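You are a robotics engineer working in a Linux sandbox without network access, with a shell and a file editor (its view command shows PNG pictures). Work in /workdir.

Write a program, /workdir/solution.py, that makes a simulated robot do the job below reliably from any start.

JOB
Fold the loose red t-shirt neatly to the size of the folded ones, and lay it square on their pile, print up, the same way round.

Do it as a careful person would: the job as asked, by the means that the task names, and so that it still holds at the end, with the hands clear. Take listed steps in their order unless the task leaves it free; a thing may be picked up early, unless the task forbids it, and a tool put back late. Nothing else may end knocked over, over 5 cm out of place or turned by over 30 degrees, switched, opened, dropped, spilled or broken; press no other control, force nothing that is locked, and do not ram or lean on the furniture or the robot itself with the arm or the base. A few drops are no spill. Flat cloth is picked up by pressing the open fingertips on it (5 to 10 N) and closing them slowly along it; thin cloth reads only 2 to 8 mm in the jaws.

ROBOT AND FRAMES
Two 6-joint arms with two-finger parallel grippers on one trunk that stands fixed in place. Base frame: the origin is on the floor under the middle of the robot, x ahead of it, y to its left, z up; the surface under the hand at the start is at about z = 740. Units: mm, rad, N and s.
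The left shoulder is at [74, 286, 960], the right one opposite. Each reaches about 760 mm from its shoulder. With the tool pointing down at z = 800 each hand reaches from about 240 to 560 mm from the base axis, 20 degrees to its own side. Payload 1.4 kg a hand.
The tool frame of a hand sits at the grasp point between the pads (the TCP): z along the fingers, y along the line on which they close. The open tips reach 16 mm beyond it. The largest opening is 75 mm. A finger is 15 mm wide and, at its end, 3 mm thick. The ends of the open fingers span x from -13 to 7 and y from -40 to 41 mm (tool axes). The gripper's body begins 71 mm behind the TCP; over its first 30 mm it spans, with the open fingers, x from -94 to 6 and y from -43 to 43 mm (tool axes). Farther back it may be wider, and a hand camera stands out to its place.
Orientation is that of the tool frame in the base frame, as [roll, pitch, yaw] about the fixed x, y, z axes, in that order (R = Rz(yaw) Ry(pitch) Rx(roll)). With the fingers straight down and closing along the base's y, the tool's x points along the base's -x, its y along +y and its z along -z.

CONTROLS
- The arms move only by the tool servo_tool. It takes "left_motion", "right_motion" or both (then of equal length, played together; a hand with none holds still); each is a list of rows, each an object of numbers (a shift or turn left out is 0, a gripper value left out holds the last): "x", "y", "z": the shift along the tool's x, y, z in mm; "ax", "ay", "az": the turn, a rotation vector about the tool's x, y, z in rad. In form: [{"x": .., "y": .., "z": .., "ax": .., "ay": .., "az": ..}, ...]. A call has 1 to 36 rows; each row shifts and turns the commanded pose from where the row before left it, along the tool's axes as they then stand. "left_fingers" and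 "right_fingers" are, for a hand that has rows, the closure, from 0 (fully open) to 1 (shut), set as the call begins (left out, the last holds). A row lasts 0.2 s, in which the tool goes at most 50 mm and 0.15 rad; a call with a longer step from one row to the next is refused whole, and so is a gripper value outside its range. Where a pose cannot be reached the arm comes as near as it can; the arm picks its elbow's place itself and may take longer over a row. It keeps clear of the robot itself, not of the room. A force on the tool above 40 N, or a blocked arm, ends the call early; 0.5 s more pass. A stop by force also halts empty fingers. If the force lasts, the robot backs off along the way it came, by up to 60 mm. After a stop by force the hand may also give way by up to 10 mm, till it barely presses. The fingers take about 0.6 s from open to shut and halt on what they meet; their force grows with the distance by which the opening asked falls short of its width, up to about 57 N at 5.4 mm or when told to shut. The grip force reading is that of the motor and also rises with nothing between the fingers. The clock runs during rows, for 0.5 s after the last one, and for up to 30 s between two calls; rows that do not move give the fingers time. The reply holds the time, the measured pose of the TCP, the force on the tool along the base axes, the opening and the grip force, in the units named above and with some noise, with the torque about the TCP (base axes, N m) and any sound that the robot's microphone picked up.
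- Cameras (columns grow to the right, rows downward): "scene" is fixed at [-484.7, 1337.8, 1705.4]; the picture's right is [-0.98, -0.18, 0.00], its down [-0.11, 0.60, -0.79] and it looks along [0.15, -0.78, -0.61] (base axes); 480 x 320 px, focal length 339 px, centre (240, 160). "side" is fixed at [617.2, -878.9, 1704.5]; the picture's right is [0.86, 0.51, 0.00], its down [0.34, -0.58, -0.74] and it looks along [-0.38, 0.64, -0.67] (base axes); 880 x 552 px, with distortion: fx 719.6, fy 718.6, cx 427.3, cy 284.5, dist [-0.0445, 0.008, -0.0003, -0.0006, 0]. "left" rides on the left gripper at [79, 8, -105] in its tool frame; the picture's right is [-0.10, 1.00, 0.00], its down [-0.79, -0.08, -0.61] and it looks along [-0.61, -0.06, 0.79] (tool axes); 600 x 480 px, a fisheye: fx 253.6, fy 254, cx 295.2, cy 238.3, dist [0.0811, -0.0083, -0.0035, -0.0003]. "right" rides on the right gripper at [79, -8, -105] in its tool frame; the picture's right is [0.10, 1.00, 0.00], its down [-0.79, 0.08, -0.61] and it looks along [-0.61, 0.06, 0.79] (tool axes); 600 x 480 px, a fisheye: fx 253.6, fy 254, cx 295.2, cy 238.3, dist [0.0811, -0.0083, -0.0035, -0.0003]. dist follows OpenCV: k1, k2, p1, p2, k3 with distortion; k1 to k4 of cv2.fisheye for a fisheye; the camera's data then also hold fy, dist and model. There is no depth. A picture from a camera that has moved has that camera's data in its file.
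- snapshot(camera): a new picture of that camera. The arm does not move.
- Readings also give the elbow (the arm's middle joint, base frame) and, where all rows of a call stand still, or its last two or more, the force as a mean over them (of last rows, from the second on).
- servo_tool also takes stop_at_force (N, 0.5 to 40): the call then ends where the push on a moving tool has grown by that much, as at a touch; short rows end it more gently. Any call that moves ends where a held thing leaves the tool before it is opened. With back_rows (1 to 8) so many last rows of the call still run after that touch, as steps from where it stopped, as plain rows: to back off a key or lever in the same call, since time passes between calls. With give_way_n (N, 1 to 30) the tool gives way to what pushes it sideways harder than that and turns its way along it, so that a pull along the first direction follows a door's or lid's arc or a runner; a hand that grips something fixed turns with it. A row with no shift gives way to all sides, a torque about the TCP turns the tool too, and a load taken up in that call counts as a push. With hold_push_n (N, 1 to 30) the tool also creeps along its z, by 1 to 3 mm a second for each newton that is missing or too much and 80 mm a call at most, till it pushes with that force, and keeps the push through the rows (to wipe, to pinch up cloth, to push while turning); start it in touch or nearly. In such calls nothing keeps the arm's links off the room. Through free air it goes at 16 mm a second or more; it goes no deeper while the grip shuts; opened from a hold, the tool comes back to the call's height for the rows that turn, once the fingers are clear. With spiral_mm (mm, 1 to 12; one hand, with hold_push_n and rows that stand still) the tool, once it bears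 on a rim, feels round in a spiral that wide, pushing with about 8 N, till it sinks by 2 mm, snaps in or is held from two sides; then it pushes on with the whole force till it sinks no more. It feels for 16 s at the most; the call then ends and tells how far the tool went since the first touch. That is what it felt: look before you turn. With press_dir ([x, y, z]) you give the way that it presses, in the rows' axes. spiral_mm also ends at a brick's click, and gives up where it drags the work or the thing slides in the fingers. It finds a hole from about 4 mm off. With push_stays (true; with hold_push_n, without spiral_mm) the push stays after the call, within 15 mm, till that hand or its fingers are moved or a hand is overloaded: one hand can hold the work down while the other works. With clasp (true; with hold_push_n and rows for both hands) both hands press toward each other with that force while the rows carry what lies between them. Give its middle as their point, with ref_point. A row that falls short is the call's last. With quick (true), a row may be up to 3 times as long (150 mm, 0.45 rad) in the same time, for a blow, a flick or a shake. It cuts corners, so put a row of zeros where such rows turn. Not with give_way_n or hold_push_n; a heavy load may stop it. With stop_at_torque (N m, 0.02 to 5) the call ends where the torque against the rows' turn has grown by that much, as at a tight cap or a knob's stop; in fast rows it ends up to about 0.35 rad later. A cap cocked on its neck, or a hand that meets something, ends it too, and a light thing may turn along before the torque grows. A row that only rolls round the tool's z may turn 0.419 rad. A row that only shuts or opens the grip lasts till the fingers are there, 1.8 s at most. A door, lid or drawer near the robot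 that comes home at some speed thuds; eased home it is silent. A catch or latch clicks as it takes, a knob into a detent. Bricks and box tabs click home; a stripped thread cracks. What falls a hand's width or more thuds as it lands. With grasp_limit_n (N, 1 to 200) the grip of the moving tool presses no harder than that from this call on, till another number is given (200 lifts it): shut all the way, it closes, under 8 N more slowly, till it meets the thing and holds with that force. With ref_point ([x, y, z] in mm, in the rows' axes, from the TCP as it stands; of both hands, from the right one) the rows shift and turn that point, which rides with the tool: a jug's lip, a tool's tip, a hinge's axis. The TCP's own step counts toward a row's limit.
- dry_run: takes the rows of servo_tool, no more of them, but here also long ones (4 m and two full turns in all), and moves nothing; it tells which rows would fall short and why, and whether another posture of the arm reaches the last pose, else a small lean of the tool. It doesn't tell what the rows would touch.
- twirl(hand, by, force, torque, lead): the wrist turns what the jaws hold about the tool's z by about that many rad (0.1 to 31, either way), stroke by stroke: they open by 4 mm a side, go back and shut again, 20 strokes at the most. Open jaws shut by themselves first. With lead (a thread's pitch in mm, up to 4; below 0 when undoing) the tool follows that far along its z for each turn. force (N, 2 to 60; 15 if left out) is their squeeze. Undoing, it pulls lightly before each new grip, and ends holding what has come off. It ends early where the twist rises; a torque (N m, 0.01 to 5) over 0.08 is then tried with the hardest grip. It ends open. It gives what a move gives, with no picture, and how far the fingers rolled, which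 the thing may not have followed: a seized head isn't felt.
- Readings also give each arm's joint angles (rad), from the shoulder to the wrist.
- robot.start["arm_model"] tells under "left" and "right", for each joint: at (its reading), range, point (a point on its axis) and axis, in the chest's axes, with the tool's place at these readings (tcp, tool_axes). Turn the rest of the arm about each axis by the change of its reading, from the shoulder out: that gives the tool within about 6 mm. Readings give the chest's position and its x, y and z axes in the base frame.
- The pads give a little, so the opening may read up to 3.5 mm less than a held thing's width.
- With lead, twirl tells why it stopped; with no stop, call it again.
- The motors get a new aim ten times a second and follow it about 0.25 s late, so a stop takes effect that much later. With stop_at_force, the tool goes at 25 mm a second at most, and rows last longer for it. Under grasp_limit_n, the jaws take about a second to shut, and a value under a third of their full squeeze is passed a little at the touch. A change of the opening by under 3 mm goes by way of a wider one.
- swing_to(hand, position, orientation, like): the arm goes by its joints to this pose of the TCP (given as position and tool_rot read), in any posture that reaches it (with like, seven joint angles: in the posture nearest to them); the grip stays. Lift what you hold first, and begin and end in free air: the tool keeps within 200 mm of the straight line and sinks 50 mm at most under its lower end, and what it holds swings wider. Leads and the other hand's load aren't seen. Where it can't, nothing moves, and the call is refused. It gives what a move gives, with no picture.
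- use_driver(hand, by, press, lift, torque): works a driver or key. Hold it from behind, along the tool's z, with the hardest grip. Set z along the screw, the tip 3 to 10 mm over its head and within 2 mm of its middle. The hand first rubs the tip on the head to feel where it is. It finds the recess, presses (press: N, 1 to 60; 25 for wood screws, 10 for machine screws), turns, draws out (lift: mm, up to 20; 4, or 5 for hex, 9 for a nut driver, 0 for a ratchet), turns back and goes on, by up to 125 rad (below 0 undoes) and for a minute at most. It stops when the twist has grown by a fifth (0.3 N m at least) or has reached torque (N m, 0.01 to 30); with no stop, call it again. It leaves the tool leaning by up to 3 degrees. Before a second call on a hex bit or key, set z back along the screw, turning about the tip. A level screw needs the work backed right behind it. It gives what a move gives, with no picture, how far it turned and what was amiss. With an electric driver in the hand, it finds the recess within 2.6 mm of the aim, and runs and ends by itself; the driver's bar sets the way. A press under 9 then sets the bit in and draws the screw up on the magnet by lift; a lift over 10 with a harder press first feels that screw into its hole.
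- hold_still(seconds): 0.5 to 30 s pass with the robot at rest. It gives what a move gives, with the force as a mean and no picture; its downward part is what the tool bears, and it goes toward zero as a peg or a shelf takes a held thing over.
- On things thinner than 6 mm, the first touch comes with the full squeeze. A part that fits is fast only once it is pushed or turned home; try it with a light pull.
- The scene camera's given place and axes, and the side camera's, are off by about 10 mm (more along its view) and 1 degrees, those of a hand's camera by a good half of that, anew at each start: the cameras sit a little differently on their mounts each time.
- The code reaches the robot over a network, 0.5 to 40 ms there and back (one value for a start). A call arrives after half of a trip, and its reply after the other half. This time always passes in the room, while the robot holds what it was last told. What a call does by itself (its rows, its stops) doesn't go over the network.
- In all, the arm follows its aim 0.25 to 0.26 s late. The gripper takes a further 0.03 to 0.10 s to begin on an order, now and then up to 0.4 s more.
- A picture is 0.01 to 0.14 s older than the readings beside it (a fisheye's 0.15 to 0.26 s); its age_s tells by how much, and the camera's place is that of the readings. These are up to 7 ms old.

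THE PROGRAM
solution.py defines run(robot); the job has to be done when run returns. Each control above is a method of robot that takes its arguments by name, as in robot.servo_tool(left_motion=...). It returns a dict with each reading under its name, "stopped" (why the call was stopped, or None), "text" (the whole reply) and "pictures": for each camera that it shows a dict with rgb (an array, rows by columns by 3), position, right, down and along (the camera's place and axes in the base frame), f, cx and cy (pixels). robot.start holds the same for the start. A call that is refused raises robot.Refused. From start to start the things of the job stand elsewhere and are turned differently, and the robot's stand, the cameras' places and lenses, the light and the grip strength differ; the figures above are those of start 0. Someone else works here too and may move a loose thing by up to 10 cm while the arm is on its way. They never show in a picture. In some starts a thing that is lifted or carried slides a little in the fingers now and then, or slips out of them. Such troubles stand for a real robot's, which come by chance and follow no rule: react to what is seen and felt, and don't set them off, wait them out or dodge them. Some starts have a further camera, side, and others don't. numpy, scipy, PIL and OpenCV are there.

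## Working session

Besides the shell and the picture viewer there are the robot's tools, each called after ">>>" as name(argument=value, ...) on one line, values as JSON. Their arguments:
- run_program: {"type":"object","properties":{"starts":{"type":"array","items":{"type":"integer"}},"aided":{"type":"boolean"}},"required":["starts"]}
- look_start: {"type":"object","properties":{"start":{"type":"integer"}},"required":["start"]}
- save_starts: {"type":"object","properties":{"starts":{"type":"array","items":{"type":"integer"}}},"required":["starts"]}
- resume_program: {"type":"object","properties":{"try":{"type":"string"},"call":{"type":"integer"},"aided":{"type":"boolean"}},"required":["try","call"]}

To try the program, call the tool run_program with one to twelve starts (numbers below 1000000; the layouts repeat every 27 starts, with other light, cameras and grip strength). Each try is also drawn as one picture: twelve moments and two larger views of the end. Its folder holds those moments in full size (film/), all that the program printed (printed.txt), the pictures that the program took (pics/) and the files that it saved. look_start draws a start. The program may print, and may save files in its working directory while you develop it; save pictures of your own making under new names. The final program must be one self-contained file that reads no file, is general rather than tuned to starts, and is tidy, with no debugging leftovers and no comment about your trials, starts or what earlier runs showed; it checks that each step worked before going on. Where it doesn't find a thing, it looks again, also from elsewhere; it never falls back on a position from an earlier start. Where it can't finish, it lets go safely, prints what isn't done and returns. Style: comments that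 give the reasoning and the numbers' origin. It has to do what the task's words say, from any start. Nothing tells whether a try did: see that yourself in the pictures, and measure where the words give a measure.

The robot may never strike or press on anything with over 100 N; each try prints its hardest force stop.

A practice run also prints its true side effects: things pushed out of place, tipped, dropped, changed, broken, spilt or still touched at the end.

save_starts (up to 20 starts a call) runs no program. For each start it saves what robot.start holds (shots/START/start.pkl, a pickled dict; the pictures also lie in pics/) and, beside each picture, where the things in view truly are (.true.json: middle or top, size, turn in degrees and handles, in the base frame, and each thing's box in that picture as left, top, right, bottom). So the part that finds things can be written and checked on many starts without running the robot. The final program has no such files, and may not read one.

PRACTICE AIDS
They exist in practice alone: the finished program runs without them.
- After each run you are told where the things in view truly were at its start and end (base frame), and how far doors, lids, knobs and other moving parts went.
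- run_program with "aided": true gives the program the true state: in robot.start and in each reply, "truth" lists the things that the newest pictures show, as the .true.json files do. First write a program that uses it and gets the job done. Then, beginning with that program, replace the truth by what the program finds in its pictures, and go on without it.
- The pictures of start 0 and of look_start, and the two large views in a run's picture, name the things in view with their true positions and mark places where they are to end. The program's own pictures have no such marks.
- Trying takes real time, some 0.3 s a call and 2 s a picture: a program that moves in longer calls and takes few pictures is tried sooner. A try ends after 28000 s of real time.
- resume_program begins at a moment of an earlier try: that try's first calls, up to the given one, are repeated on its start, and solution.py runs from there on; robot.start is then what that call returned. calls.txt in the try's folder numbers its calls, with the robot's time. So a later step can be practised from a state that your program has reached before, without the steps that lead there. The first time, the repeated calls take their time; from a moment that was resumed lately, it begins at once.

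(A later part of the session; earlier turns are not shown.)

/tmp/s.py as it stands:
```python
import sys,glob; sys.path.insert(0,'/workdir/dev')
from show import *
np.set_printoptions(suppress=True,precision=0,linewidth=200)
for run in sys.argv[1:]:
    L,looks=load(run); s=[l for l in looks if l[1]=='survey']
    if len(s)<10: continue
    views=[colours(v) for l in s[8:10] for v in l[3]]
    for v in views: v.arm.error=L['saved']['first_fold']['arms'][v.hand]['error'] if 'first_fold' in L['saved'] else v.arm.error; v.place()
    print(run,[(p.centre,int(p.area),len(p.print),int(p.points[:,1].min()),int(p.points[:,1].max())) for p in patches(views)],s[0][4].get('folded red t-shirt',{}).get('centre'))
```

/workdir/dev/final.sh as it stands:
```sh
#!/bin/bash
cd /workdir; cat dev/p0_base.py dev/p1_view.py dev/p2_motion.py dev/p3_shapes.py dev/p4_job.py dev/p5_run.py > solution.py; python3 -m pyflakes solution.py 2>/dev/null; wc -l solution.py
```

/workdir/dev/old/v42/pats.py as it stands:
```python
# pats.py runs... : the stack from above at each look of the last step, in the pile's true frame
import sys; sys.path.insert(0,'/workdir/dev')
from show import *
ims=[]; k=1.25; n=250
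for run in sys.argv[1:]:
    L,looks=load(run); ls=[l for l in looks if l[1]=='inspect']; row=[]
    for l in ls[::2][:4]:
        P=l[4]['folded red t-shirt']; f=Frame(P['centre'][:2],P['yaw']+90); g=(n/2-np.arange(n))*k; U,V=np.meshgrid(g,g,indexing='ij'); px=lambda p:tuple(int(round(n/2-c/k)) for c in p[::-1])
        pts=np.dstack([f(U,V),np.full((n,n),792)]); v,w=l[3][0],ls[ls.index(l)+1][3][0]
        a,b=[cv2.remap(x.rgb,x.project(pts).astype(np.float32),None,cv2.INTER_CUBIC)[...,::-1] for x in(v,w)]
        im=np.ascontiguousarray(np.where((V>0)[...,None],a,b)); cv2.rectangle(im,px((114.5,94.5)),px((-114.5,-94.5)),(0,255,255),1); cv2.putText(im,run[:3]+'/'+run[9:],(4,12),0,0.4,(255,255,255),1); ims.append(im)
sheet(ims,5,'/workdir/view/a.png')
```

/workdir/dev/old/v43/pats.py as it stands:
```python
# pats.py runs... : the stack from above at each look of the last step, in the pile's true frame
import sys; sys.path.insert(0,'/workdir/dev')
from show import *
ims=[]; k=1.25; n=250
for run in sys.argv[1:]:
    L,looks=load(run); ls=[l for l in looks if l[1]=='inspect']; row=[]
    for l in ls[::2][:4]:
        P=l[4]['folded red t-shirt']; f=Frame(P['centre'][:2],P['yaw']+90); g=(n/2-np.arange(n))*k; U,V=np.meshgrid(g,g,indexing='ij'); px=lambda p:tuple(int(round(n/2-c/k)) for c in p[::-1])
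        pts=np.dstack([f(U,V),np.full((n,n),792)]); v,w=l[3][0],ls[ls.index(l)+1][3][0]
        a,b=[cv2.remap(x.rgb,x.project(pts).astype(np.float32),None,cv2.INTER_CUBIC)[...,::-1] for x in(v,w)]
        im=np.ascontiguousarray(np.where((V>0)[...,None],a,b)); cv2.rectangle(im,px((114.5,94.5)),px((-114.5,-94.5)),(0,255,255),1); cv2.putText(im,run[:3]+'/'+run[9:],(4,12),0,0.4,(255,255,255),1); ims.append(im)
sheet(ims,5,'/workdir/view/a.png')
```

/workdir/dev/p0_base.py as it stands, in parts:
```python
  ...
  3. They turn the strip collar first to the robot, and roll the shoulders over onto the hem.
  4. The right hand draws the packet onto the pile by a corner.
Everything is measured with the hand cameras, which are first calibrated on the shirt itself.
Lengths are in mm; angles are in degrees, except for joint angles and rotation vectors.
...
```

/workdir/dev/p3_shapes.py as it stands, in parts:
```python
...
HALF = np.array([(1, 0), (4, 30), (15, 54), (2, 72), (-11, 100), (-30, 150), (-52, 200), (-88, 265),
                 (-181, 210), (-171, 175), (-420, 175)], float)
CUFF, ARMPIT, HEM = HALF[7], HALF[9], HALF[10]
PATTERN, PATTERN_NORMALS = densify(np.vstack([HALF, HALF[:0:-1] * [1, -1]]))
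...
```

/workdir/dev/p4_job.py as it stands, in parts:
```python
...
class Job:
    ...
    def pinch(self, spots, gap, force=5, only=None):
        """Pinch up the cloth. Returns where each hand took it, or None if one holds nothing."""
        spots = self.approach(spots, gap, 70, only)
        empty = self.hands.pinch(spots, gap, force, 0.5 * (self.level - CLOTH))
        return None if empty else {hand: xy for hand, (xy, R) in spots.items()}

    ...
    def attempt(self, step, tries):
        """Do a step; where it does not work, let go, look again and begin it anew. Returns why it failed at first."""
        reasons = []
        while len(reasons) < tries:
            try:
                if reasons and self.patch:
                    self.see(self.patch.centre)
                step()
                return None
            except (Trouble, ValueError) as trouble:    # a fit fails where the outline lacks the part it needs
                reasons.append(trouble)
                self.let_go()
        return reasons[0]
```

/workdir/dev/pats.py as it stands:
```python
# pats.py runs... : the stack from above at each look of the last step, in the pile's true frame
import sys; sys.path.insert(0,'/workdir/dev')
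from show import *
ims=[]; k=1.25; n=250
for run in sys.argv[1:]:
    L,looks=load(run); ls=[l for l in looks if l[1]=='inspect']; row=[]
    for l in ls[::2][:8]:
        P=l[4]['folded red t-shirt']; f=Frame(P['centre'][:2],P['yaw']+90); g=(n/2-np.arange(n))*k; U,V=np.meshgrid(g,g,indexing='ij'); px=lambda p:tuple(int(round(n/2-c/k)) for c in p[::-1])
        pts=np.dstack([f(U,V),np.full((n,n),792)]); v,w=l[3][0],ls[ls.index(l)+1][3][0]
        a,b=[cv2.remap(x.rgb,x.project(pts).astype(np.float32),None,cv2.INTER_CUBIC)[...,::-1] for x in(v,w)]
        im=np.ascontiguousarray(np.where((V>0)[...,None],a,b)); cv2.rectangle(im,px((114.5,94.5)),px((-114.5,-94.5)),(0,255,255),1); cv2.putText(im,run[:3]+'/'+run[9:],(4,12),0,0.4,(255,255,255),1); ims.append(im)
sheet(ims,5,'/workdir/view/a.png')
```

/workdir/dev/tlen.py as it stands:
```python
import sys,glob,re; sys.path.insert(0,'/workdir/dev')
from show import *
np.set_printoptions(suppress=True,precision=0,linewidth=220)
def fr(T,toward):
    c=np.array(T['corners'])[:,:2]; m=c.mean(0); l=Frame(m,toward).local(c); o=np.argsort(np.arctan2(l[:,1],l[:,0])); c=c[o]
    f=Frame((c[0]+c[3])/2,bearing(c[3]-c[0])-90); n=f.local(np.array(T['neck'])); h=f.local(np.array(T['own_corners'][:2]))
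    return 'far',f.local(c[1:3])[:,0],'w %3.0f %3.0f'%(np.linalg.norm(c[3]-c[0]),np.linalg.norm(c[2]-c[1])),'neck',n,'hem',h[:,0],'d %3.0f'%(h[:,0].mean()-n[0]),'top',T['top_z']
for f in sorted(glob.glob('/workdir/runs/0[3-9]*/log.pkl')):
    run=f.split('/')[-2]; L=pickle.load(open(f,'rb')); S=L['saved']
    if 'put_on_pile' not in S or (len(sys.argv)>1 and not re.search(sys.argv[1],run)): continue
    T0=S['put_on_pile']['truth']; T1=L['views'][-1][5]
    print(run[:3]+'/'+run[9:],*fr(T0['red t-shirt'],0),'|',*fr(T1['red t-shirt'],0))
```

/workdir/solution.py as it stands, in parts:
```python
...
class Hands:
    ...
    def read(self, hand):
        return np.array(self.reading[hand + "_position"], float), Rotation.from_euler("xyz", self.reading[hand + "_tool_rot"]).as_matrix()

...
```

>>> run_program(starts=[54,55,57,58,59,61,62,63,64,70,72,75], aided=true)

```text
start 54: the program ran to its end; ended at 242 s after 184 calls; force stops 0; side effects: none; picture: runs/050_start54/film.png
truly, at the start (base frame, mm): red t-shirt middle [416.0, -30.0, 744.0], its own corners (two of the hem, then the upper outer ends) [[177.0, 99.0, 756.0], [415.0, -132.0, 749.0], [579.0, -242.0, 743.0], [469.0, 28.0, 748.0]], the middle of its top edge [601.0, 24.0, 742.0], 82% lying open; red tape gun middle [356.0, 385.0, 769.0], turned 0.0 degrees; folded red t-shirt middle [400.0, -462.0, 771.0], turned -73.0 degrees; folded red t-shirt middle [409.0, -451.0, 750.0], turned -75.0 degrees
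truly, at the end (base frame, mm): red t-shirt middle [390.0, -464.0, 794.0], its own corners (two of the hem, then the upper outer ends) [[477.0, -443.0, 792.0], [481.0, -476.0, 794.0], [418.0, -390.0, 799.0], [355.0, -482.0, 790.0]], the middle of its top edge [495.0, -422.0, 783.0], 27% lying open; folded red t-shirt middle [400.0, -462.0, 771.0], turned -73.0 degrees; folded red t-shirt middle [409.0, -451.0, 750.0], turned -75.0 degrees; red tape gun middle [356.0, 385.0, 769.0], turned 0.0 degrees
truly, parts that move: brown carton right wall turns from 90 (shut) to 0 (open) degrees: 2 at the start, 2 to 2 on the way, 2 at the end; brown carton right bottom flap turns from 90 (shut) to 0 (open) degrees: -0 at the start, -0 to -0 on the way, -0 at the end; brown carton right top flap turns from 90 (shut) to 0 (open) degrees: -0 at the start, -0 to -0 on the way, -0 at the end; brown carton back wall turns from 90 (shut) to 0 (open) degrees: 178 at the start, 178 to 178 on the way, 178 at the end; brown carton back bottom flap turns from 90 (shut) to 0 (open) degrees: 0 at the start, 0 to 0 on the way, 0 at the end; brown carton back top flap turns from 90 (shut) to 0 (open) degrees: 0 at the start, 0 to 0 on the way, 0 at the end
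the shirt measures 223 x 196 mm on a pile of 225 x 192 mm, is turned by -3 degrees and reaches 6 mm beyond the pile

start 55: the program ran to its end; ended at 226 s after 164 calls; force stops 0; side effects: none; picture: runs/050_start55/film.png
truly, at the start (base frame, mm): red t-shirt middle [479.0, 29.0, 744.0], its own corners (two of the hem, then the upper outer ends) [[270.0, 201.0, 756.0], [459.0, -70.0, 750.0], [599.0, -211.0, 743.0], [543.0, 76.0, 749.0]], the middle of its top edge [672.0, 46.0, 742.0], 82% lying open; folded red t-shirt middle [442.0, -420.0, 771.0], turned -97.0 degrees; red tape gun middle [406.0, 435.0, 769.0], turned 0.0 degrees; folded red t-shirt middle [452.0, -423.0, 750.0], turned -100.0 degrees
truly, at the end (base frame, mm): red t-shirt middle [435.0, -419.0, 793.0], its own corners (two of the hem, then the upper outer ends) [[532.0, -397.0, 792.0], [522.0, -451.0, 797.0], [482.0, -374.0, 799.0], [474.0, -464.0, 791.0]], the middle of its top edge [542.0, -437.0, 790.0], 27% lying open; folded red t-shirt middle [442.0, -420.0, 771.0], turned -97.0 degrees; folded red t-shirt middle [452.0, -423.0, 750.0], turned -100.0 degrees; red tape gun middle [406.0, 435.0, 769.0], turned 0.0 degrees
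truly, parts that move: brown carton back bottom flap turns from 90 (shut) to 0 (open) degrees: 0 at the start, 0 to 0 on the way, 0 at the end; brown carton back wall turns from 90 (shut) to 0 (open) degrees: 178 at the start, 178 to 178 on the way, 178 at the end; brown carton right top flap turns from 90 (shut) to 0 (open) degrees: -0 at the start, -0 to -0 on the way, -0 at the end; brown carton back top flap turns from 90 (shut) to 0 (open) degrees: 0 at the start, 0 to 0 on the way, 0 at the end; brown carton right bottom flap turns from 90 (shut) to 0 (open) degrees: -0 at the start, -0 to -0 on the way, -0 at the end; brown carton right wall turns from 90 (shut) to 0 (open) degrees: 2 at the start, 2 to 2 on the way, 2 at the end
the shirt measures 224 x 196 mm on a pile of 223 x 190 mm, is turned by -2 degrees and reaches 8 mm beyond the pile

start 57: the program ran to its end; ended at 245 s after 181 calls; force stops 0; side effects: none; picture: runs/050_start57/film.png
truly, at the start (base frame, mm): red t-shirt middle [472.0, 84.0, 744.0], its own corners (two of the hem, then the upper outer ends) [[381.0, 339.0, 756.0], [404.0, 9.0, 749.0], [452.0, -183.0, 743.0], [551.0, 91.0, 749.0]], the middle of its top edge [647.0, 0.0, 742.0], 82% lying open; red tape gun middle [405.0, 485.0, 769.0], turned 0.0 degrees; folded red t-shirt middle [434.0, -334.0, 771.0], turned -98.0 degrees; folded red t-shirt middle [444.0, -337.0, 750.0], turned -101.0 degrees
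truly, at the end (base frame, mm): red t-shirt middle [429.0, -332.0, 793.0], its own corners (two of the hem, then the upper outer ends) [[517.0, -319.0, 793.0], [497.0, -378.0, 794.0], [479.0, -283.0, 797.0], [469.0, -363.0, 788.0]], the middle of its top edge [546.0, -345.0, 783.0], 30% lying open; folded red t-shirt middle [434.0, -334.0, 771.0], turned -98.0 degrees; folded red t-shirt middle [444.0, -337.0, 750.0], turned -101.0 degrees; red tape gun middle [405.0, 485.0, 769.0], turned 0.0 degrees
truly, parts that move: brown carton back bottom flap turns from 90 (shut) to 0 (open) degrees: 0 at the start, 0 to 0 on the way, 0 at the end; brown carton right top flap turns from 90 (shut) to 0 (open) degrees: -0 at the start, -0 to -0 on the way, -0 at the end; brown carton back wall turns from 90 (shut) to 0 (open) degrees: 178 at the start, 178 to 178 on the way, 178 at the end; brown carton right bottom flap turns from 90 (shut) to 0 (open) degrees: -0 at the start, -0 to -0 on the way, -0 at the end; brown carton right wall turns from 90 (shut) to 0 (open) degrees: 2 at the start, 2 to 2 on the way, 2 at the end
the shirt measures 225 x 206 mm on a pile of 222 x 189 mm, is turned by -2 degrees and reaches 13 mm beyond the pile

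start 58: the program ran to its end; ended at 223 s after 170 calls; force stops 0; side effects: none; picture: runs/050_start58/film.png
truly, at the start (base frame, mm): red t-shirt middle [462.0, 125.0, 744.0], its own corners (two of the hem, then the upper outer ends) [[320.0, 356.0, 756.0], [410.0, 38.0, 749.0], [497.0, -141.0, 743.0], [538.0, 148.0, 749.0]], the middle of its top edge [650.0, 78.0, 742.0], 82% lying open; folded red t-shirt middle [390.0, -307.0, 771.0], turned -80.0 degrees; red tape gun middle [405.0, 535.0, 769.0], turned 0.0 degrees; folded red t-shirt middle [401.0, -295.0, 750.0], turned -83.0 degrees
truly, at the end (base frame, mm): red t-shirt middle [374.0, -307.0, 793.0], its own corners (two of the hem, then the upper outer ends) [[476.0, -253.0, 793.0], [484.0, -319.0, 789.0], [401.0, -255.0, 799.0], [370.0, -326.0, 787.0]], the middle of its top edge [479.0, -295.0, 789.0], 28% lying open; folded red t-shirt middle [390.0, -307.0, 771.0], turned -80.0 degrees; folded red t-shirt middle [401.0, -295.0, 750.0], turned -83.0 degrees; red tape gun middle [405.0, 535.0, 769.0], turned 0.0 degrees
the shirt measures 216 x 210 mm on a pile of 222 x 190 mm, is turned by -1 degrees and reaches 12 mm beyond the pile

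start 59: the program ran to its end; ended at 215 s after 164 calls; force stops 0; side effects: none; picture: runs/050_start59/film.png
truly, at the start (base frame, mm): red t-shirt middle [498.0, 49.0, 744.0], its own corners (two of the hem, then the upper outer ends) [[316.0, 250.0, 756.0], [464.0, -46.0, 750.0], [582.0, -206.0, 743.0], [569.0, 86.0, 749.0]], the middle of its top edge [692.0, 38.0, 742.0], 82% lying open; folded red t-shirt middle [459.0, -414.0, 771.0], turned -74.0 degrees; folded red t-shirt middle [468.0, -402.0, 750.0], turned -77.0 degrees; red tape gun middle [405.0, 435.0, 769.0], turned 0.0 degrees
truly, at the end (base frame, mm): red t-shirt middle [451.0, -407.0, 792.0], its own corners (two of the hem, then the upper outer ends) [[528.0, -356.0, 791.0], [541.0, -407.0, 791.0], [470.0, -345.0, 796.0], [507.0, -426.0, 791.0]], the middle of its top edge [558.0, -380.0, 783.0], 28% lying open; folded red t-shirt middle [457.0, -416.0, 771.0], turned -74.0 degrees; folded red t-shirt middle [468.0, -402.0, 750.0], turned -77.0 degrees; red tape gun middle [405.0, 435.0, 769.0], turned 0.0 degrees
truly, parts that move: brown carton back bottom flap turns from 90 (shut) to 0 (open) degrees: 0 at the start, 0 to 0 on the way, 0 at the end; brown carton back wall turns from 90 (shut) to 0 (open) degrees: 178 at the start, 178 to 178 on the way, 178 at the end; brown carton right top flap turns from 90 (shut) to 0 (open) degrees: -0 at the start, -0 to -0 on the way, -0 at the end; brown carton back top flap turns from 90 (shut) to 0 (open) degrees: 0 at the start, 0 to 0 on the way, 0 at the end; brown carton right bottom flap turns from 90 (shut) to 0 (open) degrees: -0 at the start, -0 to -0 on the way, -0 at the end; brown carton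 right wall turns from 90 (shut) to 0 (open) degrees: 2 at the start, 2 to 2 on the way, 2 at the end
the shirt measures 222 x 196 mm on a pile of 225 x 190 mm, is turned by -0 degrees and reaches 10 mm beyond the pile

start 61: the program ran to its end; ended at 220 s after 166 calls; force stops 0; side effects: none; picture: runs/050_start61/film.png
truly, at the start (base frame, mm): red t-shirt middle [378.0, -34.0, 744.0], its own corners (two of the hem, then the upper outer ends) [[235.0, 197.0, 756.0], [327.0, -121.0, 749.0], [416.0, -299.0, 743.0], [454.0, -9.0, 749.0]], the middle of its top edge [567.0, -78.0, 742.0], 81% lying open; folded red t-shirt middle [399.0, -470.0, 771.0], turned -94.0 degrees; folded red t-shirt middle [409.0, -471.0, 750.0], turned -97.0 degrees; red tape gun middle [356.0, 385.0, 769.0], turned 0.0 degrees
truly, at the end (base frame, mm): red t-shirt middle [390.0, -465.0, 793.0], its own corners (two of the hem, then the upper outer ends) [[478.0, -451.0, 792.0], [486.0, -491.0, 790.0], [418.0, -403.0, 802.0], [443.0, -504.0, 791.0]], the middle of its top edge [502.0, -475.0, 790.0], 27% lying open; folded red t-shirt middle [399.0, -470.0, 771.0], turned -94.0 degrees; folded red t-shirt middle [409.0, -471.0, 750.0], turned -97.0 degrees; red tape gun middle [356.0, 385.0, 769.0], turned 0.0 degrees
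truly, parts that move: brown carton right wall turns from 90 (shut) to 0 (open) degrees: 2 at the start, 2 to 2 on the way, 2 at the end; brown carton right bottom flap turns from 90 (shut) to 0 (open) degrees: -0 at the start, -0 to -0 on the way, -0 at the end; brown carton right top flap turns from 90 (shut) to 0 (open) degrees: -0 at the start, -0 to -0 on the way, -0 at the end; brown carton back wall turns from 90 (shut) to 0 (open) degrees: 178 at the start, 178 to 178 on the way, 178 at the end; brown carton back bottom flap turns from 90 (shut) to 0 (open) degrees: 0 at the start, 0 to 0 on the way, 0 at the end; brown carton back top flap turns from 90 (shut) to 0 (open) degrees: 0 at the start, 0 to 0 on the way, 0 at the end
the shirt measures 229 x 193 mm on a pile of 223 x 190 mm, is turned by 4 degrees and reaches 16 mm beyond the pile

start 62: the program ran to its end; ended at 218 s after 162 calls; force stops 0; side effects: none; picture: runs/050_start62/film.png
truly, at the start (base frame, mm): red t-shirt middle [431.0, 148.0, 744.0], its own corners (two of the hem, then the upper outer ends) [[246.0, 346.0, 755.0], [398.0, 52.0, 749.0], [518.0, -105.0, 743.0], [501.0, 186.0, 749.0]], the middle of its top edge [624.0, 140.0, 742.0], 82% lying open; folded red t-shirt middle [364.0, -326.0, 771.0], turned -91.0 degrees; folded red t-shirt middle [374.0, -325.0, 750.0], turned -94.0 degrees
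truly, at the end (base frame, mm): red t-shirt middle [353.0, -326.0, 793.0], its own corners (two of the hem, then the upper outer ends) [[436.0, -312.0, 792.0], [430.0, -351.0, 790.0], [397.0, -276.0, 797.0], [402.0, -365.0, 792.0]], the middle of its top edge [466.0, -325.0, 783.0], 28% lying open; folded red t-shirt middle [364.0, -326.0, 771.0], turned -91.0 degrees; folded red t-shirt middle [374.0, -325.0, 750.0], turned -94.0 degrees; red tape gun middle [405.0, 535.0, 769.0], turned 0.0 degrees
truly, parts that move: brown carton right wall turns from 90 (shut) to 0 (open) degrees: 2 at the start, 2 to 2 on the way, 2 at the end; brown carton right bottom flap turns from 90 (shut) to 0 (open) degrees: -0 at the start, -0 to -0 on the way, -0 at the end
the shirt measures 224 x 194 mm on a pile of 222 x 189 mm, is turned by -1 degrees and reaches 4 mm beyond the pile

start 63: the program ran to its end; ended at 224 s after 166 calls; force stops 0; side effects: none; picture: runs/050_start63/film.png
truly, at the start (base frame, mm): red t-shirt middle [398.0, 57.0, 744.0], its own corners (two of the hem, then the upper outer ends) [[195.0, 236.0, 756.0], [374.0, -41.0, 749.0], [510.0, -187.0, 743.0], [464.0, 102.0, 749.0]], the middle of its top edge [592.0, 68.0, 742.0], 82% lying open; folded red t-shirt middle [426.0, -397.0, 771.0], turned -85.0 degrees; folded red t-shirt middle [439.0, -389.0, 750.0], turned -88.0 degrees; red tape gun middle [356.0, 435.0, 769.0], turned 0.0 degrees
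truly, at the end (base frame, mm): red t-shirt middle [418.0, -394.0, 793.0], its own corners (two of the hem, then the upper outer ends) [[502.0, -359.0, 791.0], [494.0, -407.0, 787.0], [453.0, -336.0, 802.0], [475.0, -416.0, 790.0]], the middle of its top edge [528.0, -382.0, 783.0], 27% lying open; folded red t-shirt middle [426.0, -397.0, 771.0], turned -85.0 degrees; folded red t-shirt middle [439.0, -389.0, 750.0], turned -88.0 degrees; red tape gun middle [356.0, 435.0, 769.0], turned 0.0 degrees
truly, parts that move: brown carton back wall turns from 90 (shut) to 0 (open) degrees: 178 at the start, 178 to 178 on the way, 178 at the end; brown carton back top flap turns from 90 (shut) to 0 (open) degrees: 0 at the start, 0 to 0 on the way, 0 at the end; brown carton back bottom flap turns from 90 (shut) to 0 (open) degrees: 0 at the start, 0 to 0 on the way, 0 at the end; brown carton right wall turns from 90 (shut) to 0 (open) degrees: 2 at the start, 2 to 2 on the way, 2 at the end; brown carton right top flap turns from 90 (shut) to 0 (open) degrees: -0 at the start, -0 to -0 on the way, -0 at the end; brown carton right bottom flap turns from 90 (shut) to 0 (open) degrees: -0 at the start, -0 to -0 on the way, -0 at the end
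the shirt measures 220 x 198 mm on a pile of 223 x 190 mm, is turned by -2 degrees and reaches 9 mm beyond the pile

start 64: the program ran to its end; ended at 220 s after 165 calls; force stops 0; side effects: none; picture: runs/050_start64/film.png
truly, at the start (base frame, mm): red t-shirt middle [509.0, -50.0, 744.0], its own corners (two of the hem, then the upper outer ends) [[292.0, 113.0, 756.0], [492.0, -150.0, 750.0], [639.0, -285.0, 743.0], [571.0, 0.0, 749.0]], the middle of its top edge [701.0, -25.0, 742.0], 82% lying open; folded red t-shirt middle [394.0, -468.0, 771.0], turned -80.0 degrees; folded red t-shirt middle [405.0, -456.0, 750.0], turned -82.0 degrees; red tape gun middle [406.0, 385.0, 769.0], turned 0.0 degrees
truly, at the end (base frame, mm): red t-shirt middle [390.0, -462.0, 792.0], its own corners (two of the hem, then the upper outer ends) [[472.0, -404.0, 792.0], [489.0, -466.0, 789.0], [416.0, -406.0, 802.0], [435.0, -493.0, 791.0]], the middle of its top edge [495.0, -453.0, 786.0], 28% lying open; folded red t-shirt middle [394.0, -468.0, 771.0], turned -80.0 degrees; folded red t-shirt middle [405.0, -456.0, 750.0], turned -82.0 degrees; red tape gun middle [406.0, 385.0, 769.0], turned 0.0 degrees
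truly, parts that move: brown carton right bottom flap turns from 90 (shut) to 0 (open) degrees: -0 at the start, -0 to -0 on the way, -0 at the end; brown carton right wall turns from 90 (shut) to 0 (open) degrees: 2 at the start, 2 to 2 on the way, 2 at the end; brown carton back bottom flap turns from 90 (shut) to 0 (open) degrees: 0 at the start, 0 to 0 on the way, 0 at the end; brown carton back wall turns from 90 (shut) to 0 (open) degrees: 178 at the start, 178 to 178 on the way, 178 at the end; brown carton right top flap turns from 90 (shut) to 0 (open) degrees: -0 at the start, -0 to -0 on the way, -0 at the end; brown carton back top flap turns from 90 (shut) to 0 (open) degrees: 0 at the start, 0 to 0 on the way, 0 at the end
the shirt measures 231 x 202 mm on a pile of 227 x 193 mm, is turned by 1 degrees and reaches 16 mm beyond the pile

start 70: the program ran to its end; ended at 216 s after 163 calls; force stops 0; side effects: none; picture: runs/050_start70/film.png
truly, at the start (base frame, mm): red t-shirt middle [491.0, 146.0, 744.0], its own corners (two of the hem, then the upper outer ends) [[356.0, 381.0, 756.0], [437.0, 61.0, 750.0], [520.0, -120.0, 743.0], [568.0, 168.0, 749.0]], the middle of its top edge [678.0, 95.0, 742.0], 82% lying open; folded red t-shirt middle [427.0, -305.0, 771.0], turned -96.0 degrees; red tape gun middle [405.0, 535.0, 769.0], turned 0.0 degrees; folded red t-shirt middle [437.0, -308.0, 750.0], turned -99.0 degrees
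truly, at the end (base frame, mm): red t-shirt middle [420.0, -305.0, 793.0], its own corners (two of the hem, then the upper outer ends) [[508.0, -286.0, 792.0], [500.0, -331.0, 795.0], [466.0, -261.0, 800.0], [458.0, -354.0, 791.0]], the middle of its top edge [533.0, -323.0, 783.0], 29% lying open; folded red t-shirt middle [427.0, -305.0, 771.0], turned -96.0 degrees; folded red t-shirt middle [437.0, -308.0, 750.0], turned -99.0 degrees; red tape gun middle [405.0, 535.0, 769.0], turned 0.0 degrees
truly, parts that move: brown carton right bottom flap turns from 90 (shut) to 0 (open) degrees: -0 at the start, -0 to -0 on the way, -0 at the end
the shirt measures 225 x 197 mm on a pile of 223 x 189 mm, is turned by -2 degrees and reaches 9 mm beyond the pile

start 72: the program ran to its end; ended at 225 s after 163 calls; force stops 0; side effects: none; picture: runs/050_start72/film.png
truly, at the start (base frame, mm): red t-shirt middle [469.0, 20.0, 744.0], its own corners (two of the hem, then the upper outer ends) [[233.0, 153.0, 756.0], [466.0, -81.0, 749.0], [629.0, -195.0, 743.0], [524.0, 77.0, 749.0]], the middle of its top edge [656.0, 71.0, 742.0], 82% lying open; folded red t-shirt middle [478.0, -383.0, 771.0], turned -98.0 degrees; red tape gun middle [406.0, 435.0, 769.0], turned 0.0 degrees; folded red t-shirt middle [488.0, -386.0, 750.0], turned -100.0 degrees
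truly, at the end (base frame, mm): red t-shirt middle [462.0, -381.0, 794.0], its own corners (two of the hem, then the upper outer ends) [[559.0, -373.0, 793.0], [529.0, -430.0, 795.0], [525.0, -340.0, 803.0], [436.0, -379.0, 788.0]], the middle of its top edge [576.0, -390.0, 791.0], 27% lying open; folded red t-shirt middle [478.0, -383.0, 771.0], turned -98.0 degrees; folded red t-shirt middle [488.0, -386.0, 750.0], turned -100.0 degrees; red tape gun middle [406.0, 435.0, 769.0], turned 0.0 degrees
truly, parts that move: brown carton right wall turns from 90 (shut) to 0 (open) degrees: 2 at the start, 2 to 2 on the way, 2 at the end; brown carton back bottom flap turns from 90 (shut) to 0 (open) degrees: 0 at the start, 0 to 0 on the way, 0 at the end; brown carton back wall turns from 90 (shut) to 0 (open) degrees: 178 at the start, 178 to 178 on the way, 178 at the end; brown carton right top flap turns from 90 (shut) to 0 (open) degrees: -0 at the start, -0 to -0 on the way, -0 at the end; brown carton back top flap turns from 90 (shut) to 0 (open) degrees: 0 at the start, 0 to 0 on the way, 0 at the end; brown carton right bottom flap turns from 90 (shut) to 0 (open) degrees: -0 at the start, -0 to -0 on the way, -0 at the end
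the shirt measures 220 x 198 mm on a pile of 222 x 189 mm, is turned by -2 degrees and reaches 7 mm beyond the pile

start 75: the program ran to its end; ended at 217 s after 163 calls; force stops 0; side effects: none; picture: runs/050_start75/film.png
truly, at the start (base frame, mm): red t-shirt middle [408.0, 71.0, 744.0], its own corners (two of the hem, then the upper outer ends) [[224.0, 270.0, 755.0], [374.0, -25.0, 749.0], [494.0, -183.0, 743.0], [478.0, 109.0, 749.0]], the middle of its top edge [601.0, 62.0, 742.0], 82% lying open; folded red t-shirt middle [362.0, -294.0, 771.0], turned -78.0 degrees; folded red t-shirt middle [373.0, -282.0, 750.0], turned -81.0 degrees; red tape gun middle [405.0, 535.0, 769.0], turned 0.0 degrees
truly, at the end (base frame, mm): red t-shirt middle [347.0, -293.0, 792.0], its own corners (two of the hem, then the upper outer ends) [[425.0, -238.0, 791.0], [431.0, -298.0, 789.0], [375.0, -234.0, 796.0], [393.0, -328.0, 794.0]], the middle of its top edge [458.0, -264.0, 783.0], 29% lying open; folded red t-shirt middle [361.0, -296.0, 771.0], turned -79.0 degrees; folded red t-shirt middle [373.0, -282.0, 750.0], turned -81.0 degrees; red tape gun middle [405.0, 535.0, 769.0], turned 0.0 degrees
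the shirt measures 223 x 197 mm on a pile of 223 x 190 mm, is turned by 1 degrees and reaches 7 mm beyond the pile
```

```bash
cd /workdir; for r in runs/050_*; do echo "== $r"; grep -E "TROUBLE|TUG|END|FAILED" $r/trace.txt | cut -c1-200; done; python3 dev/tlen.py '^050'; python3 dev/tover.py '^050'; python3 dev/pats.py $(ls runs | grep ^050)
```

```text
== runs/050_start54
    TROUBLE the shirt does not lie where it was seen
    END corners [[-109.0, -82.0], [101.0, -80.0], [95.0, 81.0], [-104.0, 85.0]] neck [103.  10.] top 817.0 pile [400.0, -462.0, 771.0] -73.0
== runs/050_start55
    END corners [[-106.0, -83.0], [91.0, -94.0], [91.0, 90.0], [-102.0, 93.0]] neck [101.  -5.] top 819.0 pile [442.0, -420.0, 771.0] -97.0
== runs/050_start57
    TUG [  4. -10.] -2.2 w202 corners [[-107.0, -88.0], [95.0, -111.0], [99.0, 71.0], [-103.0, 89.0]] neck [108. -18.] top 817.0 pile [434.0, -334.0, 771.0] -98.0
    END corners [[-102.0, -84.0], [109.0, -89.0], [97.0, 90.0], [-100.0, 95.0]] neck [112.   5.] top 819.0 pile [434.0, -334.0, 771.0] -98.0
== runs/050_start58
    END corners [[-111.0, -84.0], [93.0, -91.0], [97.0, 96.0], [-102.0, 101.0]] neck [90. -4.] top 817.0 pile [390.0, -307.0, 771.0] -80.0
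== runs/050_start59
    END corners [[-100.0, -81.0], [105.0, -84.0], [92.0, 100.0], [-100.0, 105.0]] neck [107.   7.] top 816.0 pile [457.0, -416.0, 771.0] -74.0
== runs/050_start61
    END corners [[-103.0, -81.0], [101.0, -81.0], [83.0, 95.0], [-108.0, 90.0]] neck [103.   2.] top 820.0 pile [399.0, -470.0, 771.0] -94.0
== runs/050_start62
    END corners [[-113.0, -81.0], [96.0, -93.0], [90.0, 91.0], [-109.0, 90.0]] neck [102.   3.] top 820.0 pile [364.0, -326.0, 771.0] -91.0
== runs/050_start63
    END corners [[-106.0, -76.0], [98.0, -91.0], [78.0, 100.0], [-102.0, 97.0]] neck [103.   6.] top 823.0 pile [426.0, -397.0, 771.0] -85.0
== runs/050_start64
    END corners [[-98.0, -83.0], [101.0, -91.0], [87.0, 106.0], [-105.0, 99.0]] neck [102.  -3.] top 815.0 pile [394.0, -468.0, 771.0] -80.0
== runs/050_start70
    END corners [[-108.0, -82.0], [94.0, -102.0], [93.0, 86.0], [-106.0, 89.0]] neck [107.  -7.] top 813.0 pile [427.0, -305.0, 771.0] -96.0
== runs/050_start72
    END corners [[-109.0, -89.0], [89.0, -82.0], [84.0, 79.0], [-116.0, 87.0]] neck [98.  7.] top 817.0 pile [478.0, -383.0, 771.0] -98.0
== runs/050_start75
    END corners [[-98.0, -90.0], [98.0, -85.0], [82.0, 99.0], [-116.0, 98.0]] neck [101.  13.] top 815.0 pile [361.0, -296.0, 771.0] -79.0
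050/54 far [216. 197.] w 175 157 neck [212.  20.] hem [186. 182.] d -28 top 780.0 | far [210. 198.] w 167 161 neck [208.  15.] hem [185. 181.] d -25 top 817.0
050/55 far [204. 188.] w 187 171 neck [205.   2.] hem [188. 186.] d -18 top 780.0 | far [197. 193.] w 176 183 neck [205.  -6.] hem [190. 188.] d -17 top 819.0
050/57 far [220. 211.] w 185 165 neck [215.   0.] hem [185. 178.] d -34 top 773.0 | far [212. 198.] w 179 179 neck [214.   2.] hem [181. 170.] d -38 top 819.0
050/58 far [190. 205.] w 186 189 neck [199.  -9.] hem [203. 196.] d   1 top 782.0 | far [204. 199.] w 185 187 neck [197.  -2.] hem [199. 199.] d   2 top 817.0
050/59 far [204. 193.] w 190 171 neck [206.  -4.] hem [183. 179.] d -25 top 777.0 | far [205. 192.] w 186 185 neck [207.  -4.] hem [185. 183.] d -23 top 816.0
050/61 far [185. 189.] w 182 175 neck [159.  -8.] hem [181. 187.] d  25 top 794.0 | far [203. 190.] w 171 177 neck [208.  -8.] hem [183. 193.] d -20 top 820.0
050/62 far [211. 197.] w 182 164 neck [213.   9.] hem [178. 170.] d -39 top 777.0 | far [208. 199.] w 171 184 neck [213.   3.] hem [182. 178.] d -33 top 820.0
050/63 far [208. 198.] w 189 164 neck [206.   6.] hem [183. 170.] d -29 top 785.0 | far [205. 180.] w 173 192 neck [207.   0.] hem [182. 171.] d -30 top 823.0
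050/64 far [190. 189.] w 187 184 neck [157. -21.] hem [186. 188.] d  31 top 790.0 | far [198. 192.] w 182 197 neck [203. -19.] hem [191. 195.] d -10 top 815.0
050/70 far [203. 202.] w 177 171 neck [211.  -9.] hem [182. 176.] d -32 top 775.0 | far [202. 198.] w 171 188 neck [214.  -8.] hem [185. 183.] d -30 top 813.0
050/72 far [174. 199.] w 187 186 neck [215.   6.] hem [190. 176.] d -31 top 774.0 | far [198. 199.] w 176 162 neck [211.  -1.] hem [192. 168.] d -31 top 817.0
050/75 far [214. 202.] w 193 169 neck [213.   6.] hem [183. 175.] d -34 top 771.0 | far [195. 198.] w 189 185 neck [208. -12.] hem [184. 173.] d -30 top 815.0
050/54 L [ 2. -4.] R [-4.  4.] max [5. 4.] u [-113.  118.] w 184 true L [-10. -13.] R [-13. -14.] pile err [-2. -5.]
050/55 L [-2. -2.] R [-0.  7.] max [0. 8.] u [-111.  118.] w 192 true L [-2. -4.] R [-10.  -2.] pile err [-4. -1.]
050/57 L [-2. -6.] R [12. 20.] max [-0. 20.] u [-110.  120.] w 194 true L [ -8. -20.] R [-2. 13.] pile err [-4. -3.]
050/57 L [4. 6.] R [ 5. 10.] max [ 9. 11.] u [-106.  124.] w 194 true L [-0. -3.] R [-10.  -7.] pile err [-4. -3.]
050/58 L [10.  4.] R [8. 8.] max [12. 10.] u [-114.  106.] w 194 true L [6. 2.] R [-9. -4.] pile err [-5. -3.]
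050/59 L [7. 4.] R [-3. -2.] max [10. -2.] u [-107.  119.] w 193 true L [9. 7.] R [-13. -11.] pile err [-0.  1.]
050/61 L [-0.  4.] R [-2. -5.] max [5. 2.] u [-110.  127.] w 186 true L [-4.  0.] R [-13. -13.] pile err [-4. -4.]
050/62 L [4. 0.] R [1. 2.] max [4. 2.] u [-115.  115.] w 186 true L [-4. -4.] R [-11.  -3.] pile err [-3. -1.]
050/63 L [8. 3.] R [-2.  3.] max [9. 3.] u [-111.  114.] w 193 true L [3. 5.] R [-15.  -6.] pile err [-5. -3.]
050/64 L [6. 9.] R [-0. -0.] max [9. 1.] u [-107.  130.] w 191 true L [ 6. 10.] R [-10.  -5.] pile err [-12.   1.]
050/70 L [ 1. -0.] R [4. 8.] max [1. 9.] u [-111.  120.] w 189 true L [-6. -8.] R [-9.  4.] pile err [-6. -1.]
050/72 L [ 1. -4.] R [0. 7.] max [4. 7.] u [-116.  109.] w 190 true L [-10. -14.] R [ -7. -11.] pile err [-1. -2.]
050/75 L [3. 7.] R [ 3. -2.] max [7. 3.] u [-117.  111.] w 193 true L [4. 4.] R [-5. -9.] pile err [-2.  0.]
```

View /workdir/view/a.png

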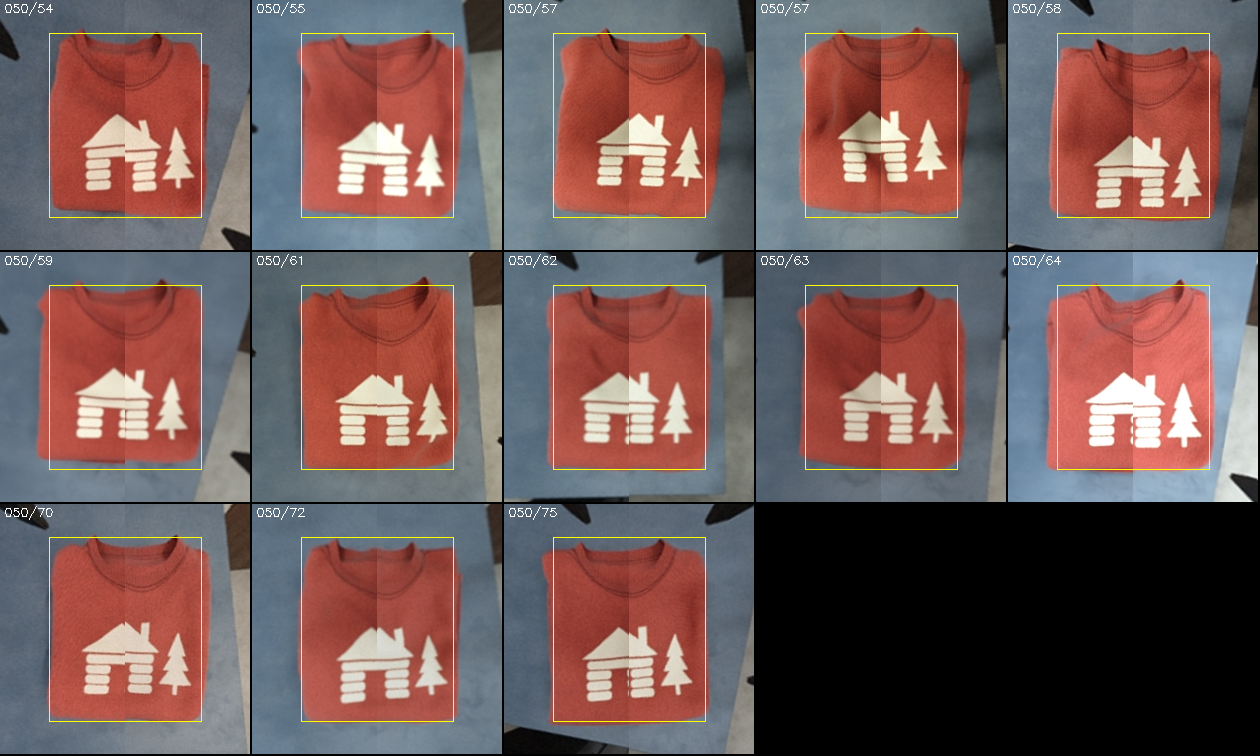

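```bash
cd /workdir; grep -B8 -A12 "TROUBLE" runs/050_start54/trace.txt | cut -c1-200; H=20 BOX=380,760,-180,180 python3 dev/show.py a 4 1.2 'cross_fold.*last' 050_start61 050_start64 046_start13 050_start58 050_start54 050_start63 050_start72 050_start55
```

```text
122 t=151.4 r=1087 cross_fold.take_corner.pinch.pinch.touch.travel | l n2 [265  52  36] off[  5 -11  16] F[0 0 0] g44.7 
123 t=152.2 r=1092 cross_fold.take_corner.pinch.pinch.touch.settle | l n1 [259  60  19] off[  4 -11  15] F[-1 -1  1] g44.7 
124 t=154.3 r=1114 cross_fold.take_corner.pinch.pinch.touch.stay.stay | l n8 [261  60   3] off[  6 -11  -1] F[-1 -1  7] g44.7 
125 t=157.8 r=1153 cross_fold.take_corner.pinch.pinch.stay.stay | l n1 [272  61   4] off[ 15 -10   0] F[ 0  1 10] g3.6 
126 t=158.5 r=1160 cross_fold.take_corner.pinch.pinch.lift_off | l n1 [263  64   9] off[ 7 -7 -8] F[1 0 0] g3.6 
127 t=160.2 r=1180 cross_fold | l n6 [266  66  18] off[ 0 -2  2] F[ 2 -1  0] g3.6 
128 t=162.2 r=1200 cross_fold.take_corner.pinch.approach.travel | r n7 [266 -72  85] off[ 1  7 10] F[1 0 0] g45.1 
    drift@approach [264.8 -79.7] [-25.2  33.4]
    TROUBLE the shirt does not lie where it was seen
130 t=163.5 r=1213 let_go | l n1 [266  67  17] off[ 0 -2  2] F[0 0 0] g3.6 
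131 t=164.4 r=1222 let_go.stay.stay | l n1 [264  68  16] off[-3  0  1] F[ 1 -1  0] g29.5 
132 t=165.5 r=1233 let_go.stay.stay | r n1 [265 -73  82] off[0 6 8] F[0 0 1] g30.2 
133 t=166.7 r=1245 let_go | r n3 [ 265 -143  131] off[1 8 1] F[0 0 0] g30.2 
134 t=167.8 r=1254 let_go | l n3 [259 139 126] off[-8  1 -4] F[-1  0  0] g29.5 
135 t=169.6 r=1256 see.look_from.travel | l n6 [374 216 300] off[-6 -4  0] F[-2  1 -1] g29.5 | r n6 [ 379 -213  302] off[-1  8  2] F[ 0 -1 -1] g30.2 
    rectangle@turn_strip  [450.  14.] 184.0 [433.3 184.5]
138 t=172.2 r=1262 cross_fold.take_corner.pinch.approach.travel | l n7 [251  69  79] off[-2 -1  4] F[0 1 1] g44.7 
    drift@approach [253.7  70.7] [-5.5 -6.9]
140 t=173.6 r=1267 cross_fold.take_corner.pinch.pinch.touch.travel | l n2 [248  60  27] off[ 0 -4  6] F[-1  0  0] g44.7 
141 t=174.4 r=1274 cross_fold.take_corner.pinch.pinch.touch.settle | l n1 [247  64  18] off[-2 -4  6] F[1 0 0] g44.7 
142 t=176.5 r=1294 cross_fold.take_corner.pinch.pinch.touch.stay.stay | l n8 [248  63   3] off[-1 -4 -9] F[-1  0  8] g44.5 
```

View /workdir/view/a.png

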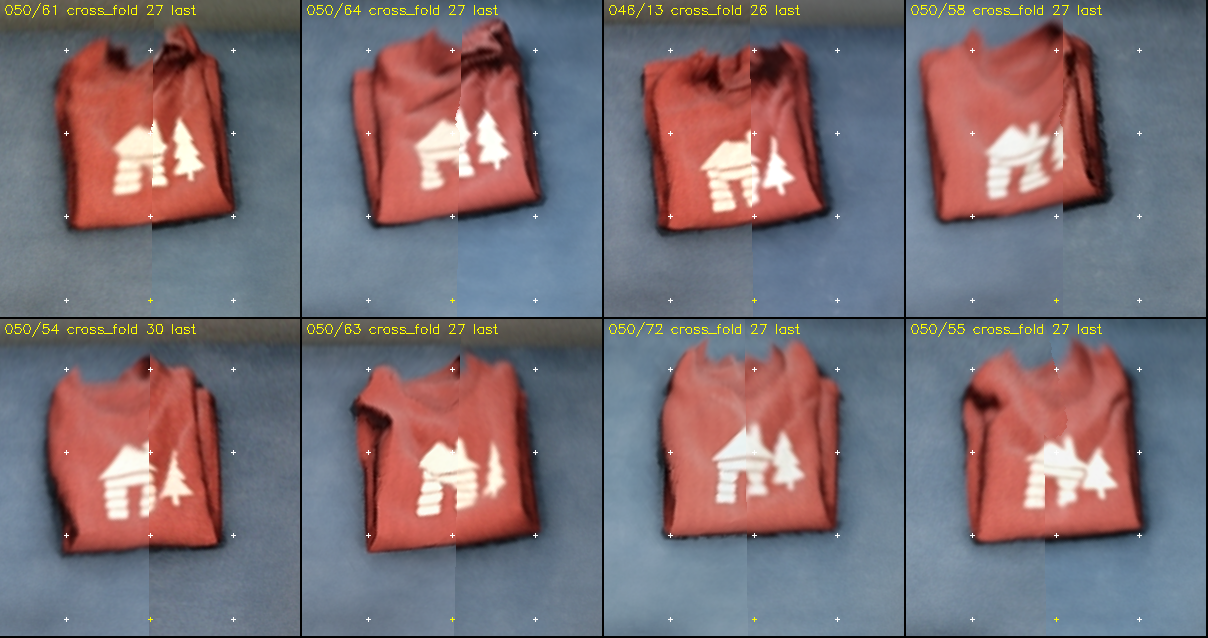

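```bash
cd /workdir; mkdir -p dev/old/v50; cp dev/p?_*.py dev/old/v50/; python3 - <<'E'
def sub(f,a,b):
    s=open(f).read(); assert s.count(a)==1,(f,a,s.count(a)); open(f,'w').write(s.replace(a,b))
J='dev/p4_job.py'
sub('dev/p0_base.py','''  4. The right hand draws the packet onto the pile by a corner.
''','''  4. The right hand draws the packet onto the pile by a corner, measures from above how it lies,
     and draws it into place by a side where it overhangs.
''')
sub(J,'''            except (Trouble, ValueError) as trouble:    # a fit fails where the outline lacks the part it needs
''','''            except (Trouble, ValueError, IndexError) as trouble:    # a fit fails where the outline lacks the part it needs
''')
E
bash dev/final.sh; python3 - <<'E'
import ast,re,collections
src=open('/workdir/solution.py').read(); t=ast.parse(src)
words=collections.Counter(re.findall(r'[A-Za-z_][A-Za-z_0-9]*',src))
defs=set()
for n in ast.walk(t):
    if isinstance(n,(ast.FunctionDef,ast.ClassDef)): defs.add(n.name)
    if isinstance(n,ast.Attribute) and isinstance(n.ctx,ast.Store): defs.add(n.attr)
    if isinstance(n,ast.alias): defs.add(n.asname or n.name)
for n in t.body:
    if isinstance(n,ast.Assign):
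        for x in ast.walk(n):
            if isinstance(x,ast.Name) and isinstance(x.ctx,ast.Store): defs.add(x.id)
print('once',[d for d in defs if words[d]<2])
for f in ast.walk(t):
    if isinstance(f,ast.FunctionDef):
        st={x.id for x in ast.walk(f) if isinstance(x,ast.Name) and isinstance(x.ctx,ast.Store)}|{a.arg for a in f.args.args}
        ld={x.id for x in ast.walk(f) if isinstance(x,ast.Name) and isinstance(x.ctx,ast.Load)}
        if st-ld-{'_','self'}: print(f.name,st-ld-{'_','self'})
print(max(map(len,src.split('\n'))))
E
grep -nE "open\(|pickle|truth|trial|start [0-9]|layout" solution.py; sed -n '/def open_hem/,/def take_hem/p' solution.py
```

```text
1298 solution.py
once ['ARMPIT', '__call__']
pinch {'R'}
138
481:        self.sent, self.aim = {}, {}        # the commanded pose as the robot reckons it, and in truth
    def open_hem(self):
        """Wipe a folded-over corner of the hem open while the right hand holds the shirt by its shoulder."""
        hands, shoulder, R = self.hands, self.grips["right"], self.hands.aim["right"][1]
        for wipes in range(5):
            shirt, patch = self.shirt, self.patch
            corner = shirt(HEM[0], -HEM[1])
            missing = -patch.depth(corner)
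            if missing < 14 or (wipes > 1 and missing < 45):    # a small dog-ear falls open as the shirt hangs
                return
            if wipes == 4:
                raise Trouble("the hem does not open")
            start, end = shirt(-300, -115), shirt(HEM[0] - 28, -122)
            if missing > 45:
                u, v = shirt.local(patch.points).T
                inside = patch.seen & (u < -180) & (u > HEM[0] + 15) & (v > 25 - HEM[1]) & (v < 60)
                edge = line_through(patch.points[inside], bearing(patch.normals[inside].mean(0)))
                if missing > self.flap + 20:
                    # A ridge has shortened the shirt. It is drawn out first, by the cloth just inside the edge.
                    start = crossing(edge, Frame(shirt(0, -115), shirt.angle + 90)) + 35 * shirt.u
                    end = start - (1.5 * (missing - self.flap) + 20) * shirt.u
                else:
                    # The flap's tip is the corner's mirror image in the edge that cuts it off.
                    start = mirrored(corner, edge) + 24 * shirt.u + 16 * shirt.v
            way = unit(end - start)
            # The hands work 150 mm apart here, so they lean away from each other.
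            hands.move({"right": [(at(shoulder, 28), lean(R, way, 32))]})

            def track(t):
                return {"left": (start + (end - start) * t, down(bearing(-way), 7 - 27 * min(1, 2 * t)))}
            hands.touch(track(0.0), 30, 2)
            with suppress(Trouble):     # however far it got, the look after it tells what is left to do
                hands.wipe(track, 2, stops=(0.5, 1.0))
            hands.lift_off(["left"], 30)
            self.held(["right"])
            shirt = Frame(Frame(shoulder, shirt.angle)(33, 105), shirt.angle)
            hands.move({"left": [(at(shirt(-330, -40), 230), down(shirt.angle, 0))], "right": [(at(shoulder, 12), R)]})
            self.patch = patch_near(hands.look(["left"]), shirt(-300, -50), CLOTH)
            fit, matched = fit_shirt(self.patch, shirt, lambda u, v: u < -230)
            # A fit that misses the held shoulder has taken the flap's edge for the hem.
            self.shirt = fit if matched > 200 and np.linalg.norm(fit(-33, -105) - shoulder) < 50 else shirt

    def take_hem(self):
```

```bash
cd /workdir; python3 - <<'E'
def sub(f,a,b):
    s=open(f).read(); assert s.count(a)==1,(f,a,s.count(a)); open(f,'w').write(s.replace(a,b))
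J='dev/p4_job.py'
sub('dev/p3_shapes.py','CUFF, ARMPIT, HEM = HALF[7], HALF[9], HALF[10]','CUFF, HEM = HALF[7], HALF[10]')
sub(J,'{hand: xy for hand, (xy, R) in spots.items()}','{hand: xy for hand, (xy, _) in spots.items()}')
sub('dev/p2_motion.py','as the robot reckons it, and in truth','as the robot reckons it, and with its errors undone')
sub(J,'''            start, end = shirt(-300, -115), shirt(HEM[0] - 28, -122)
''','''            # The wipe runs down the line of the crease, which the held shoulder keeps taut, and off the hem.
            start, end = shirt(-300, -115), shirt(HEM[0] - 28, -122)
''')
E
bash dev/final.sh; python3 -c "import solution"; rm -rf __pycache__
```

```text
1299 solution.py
```

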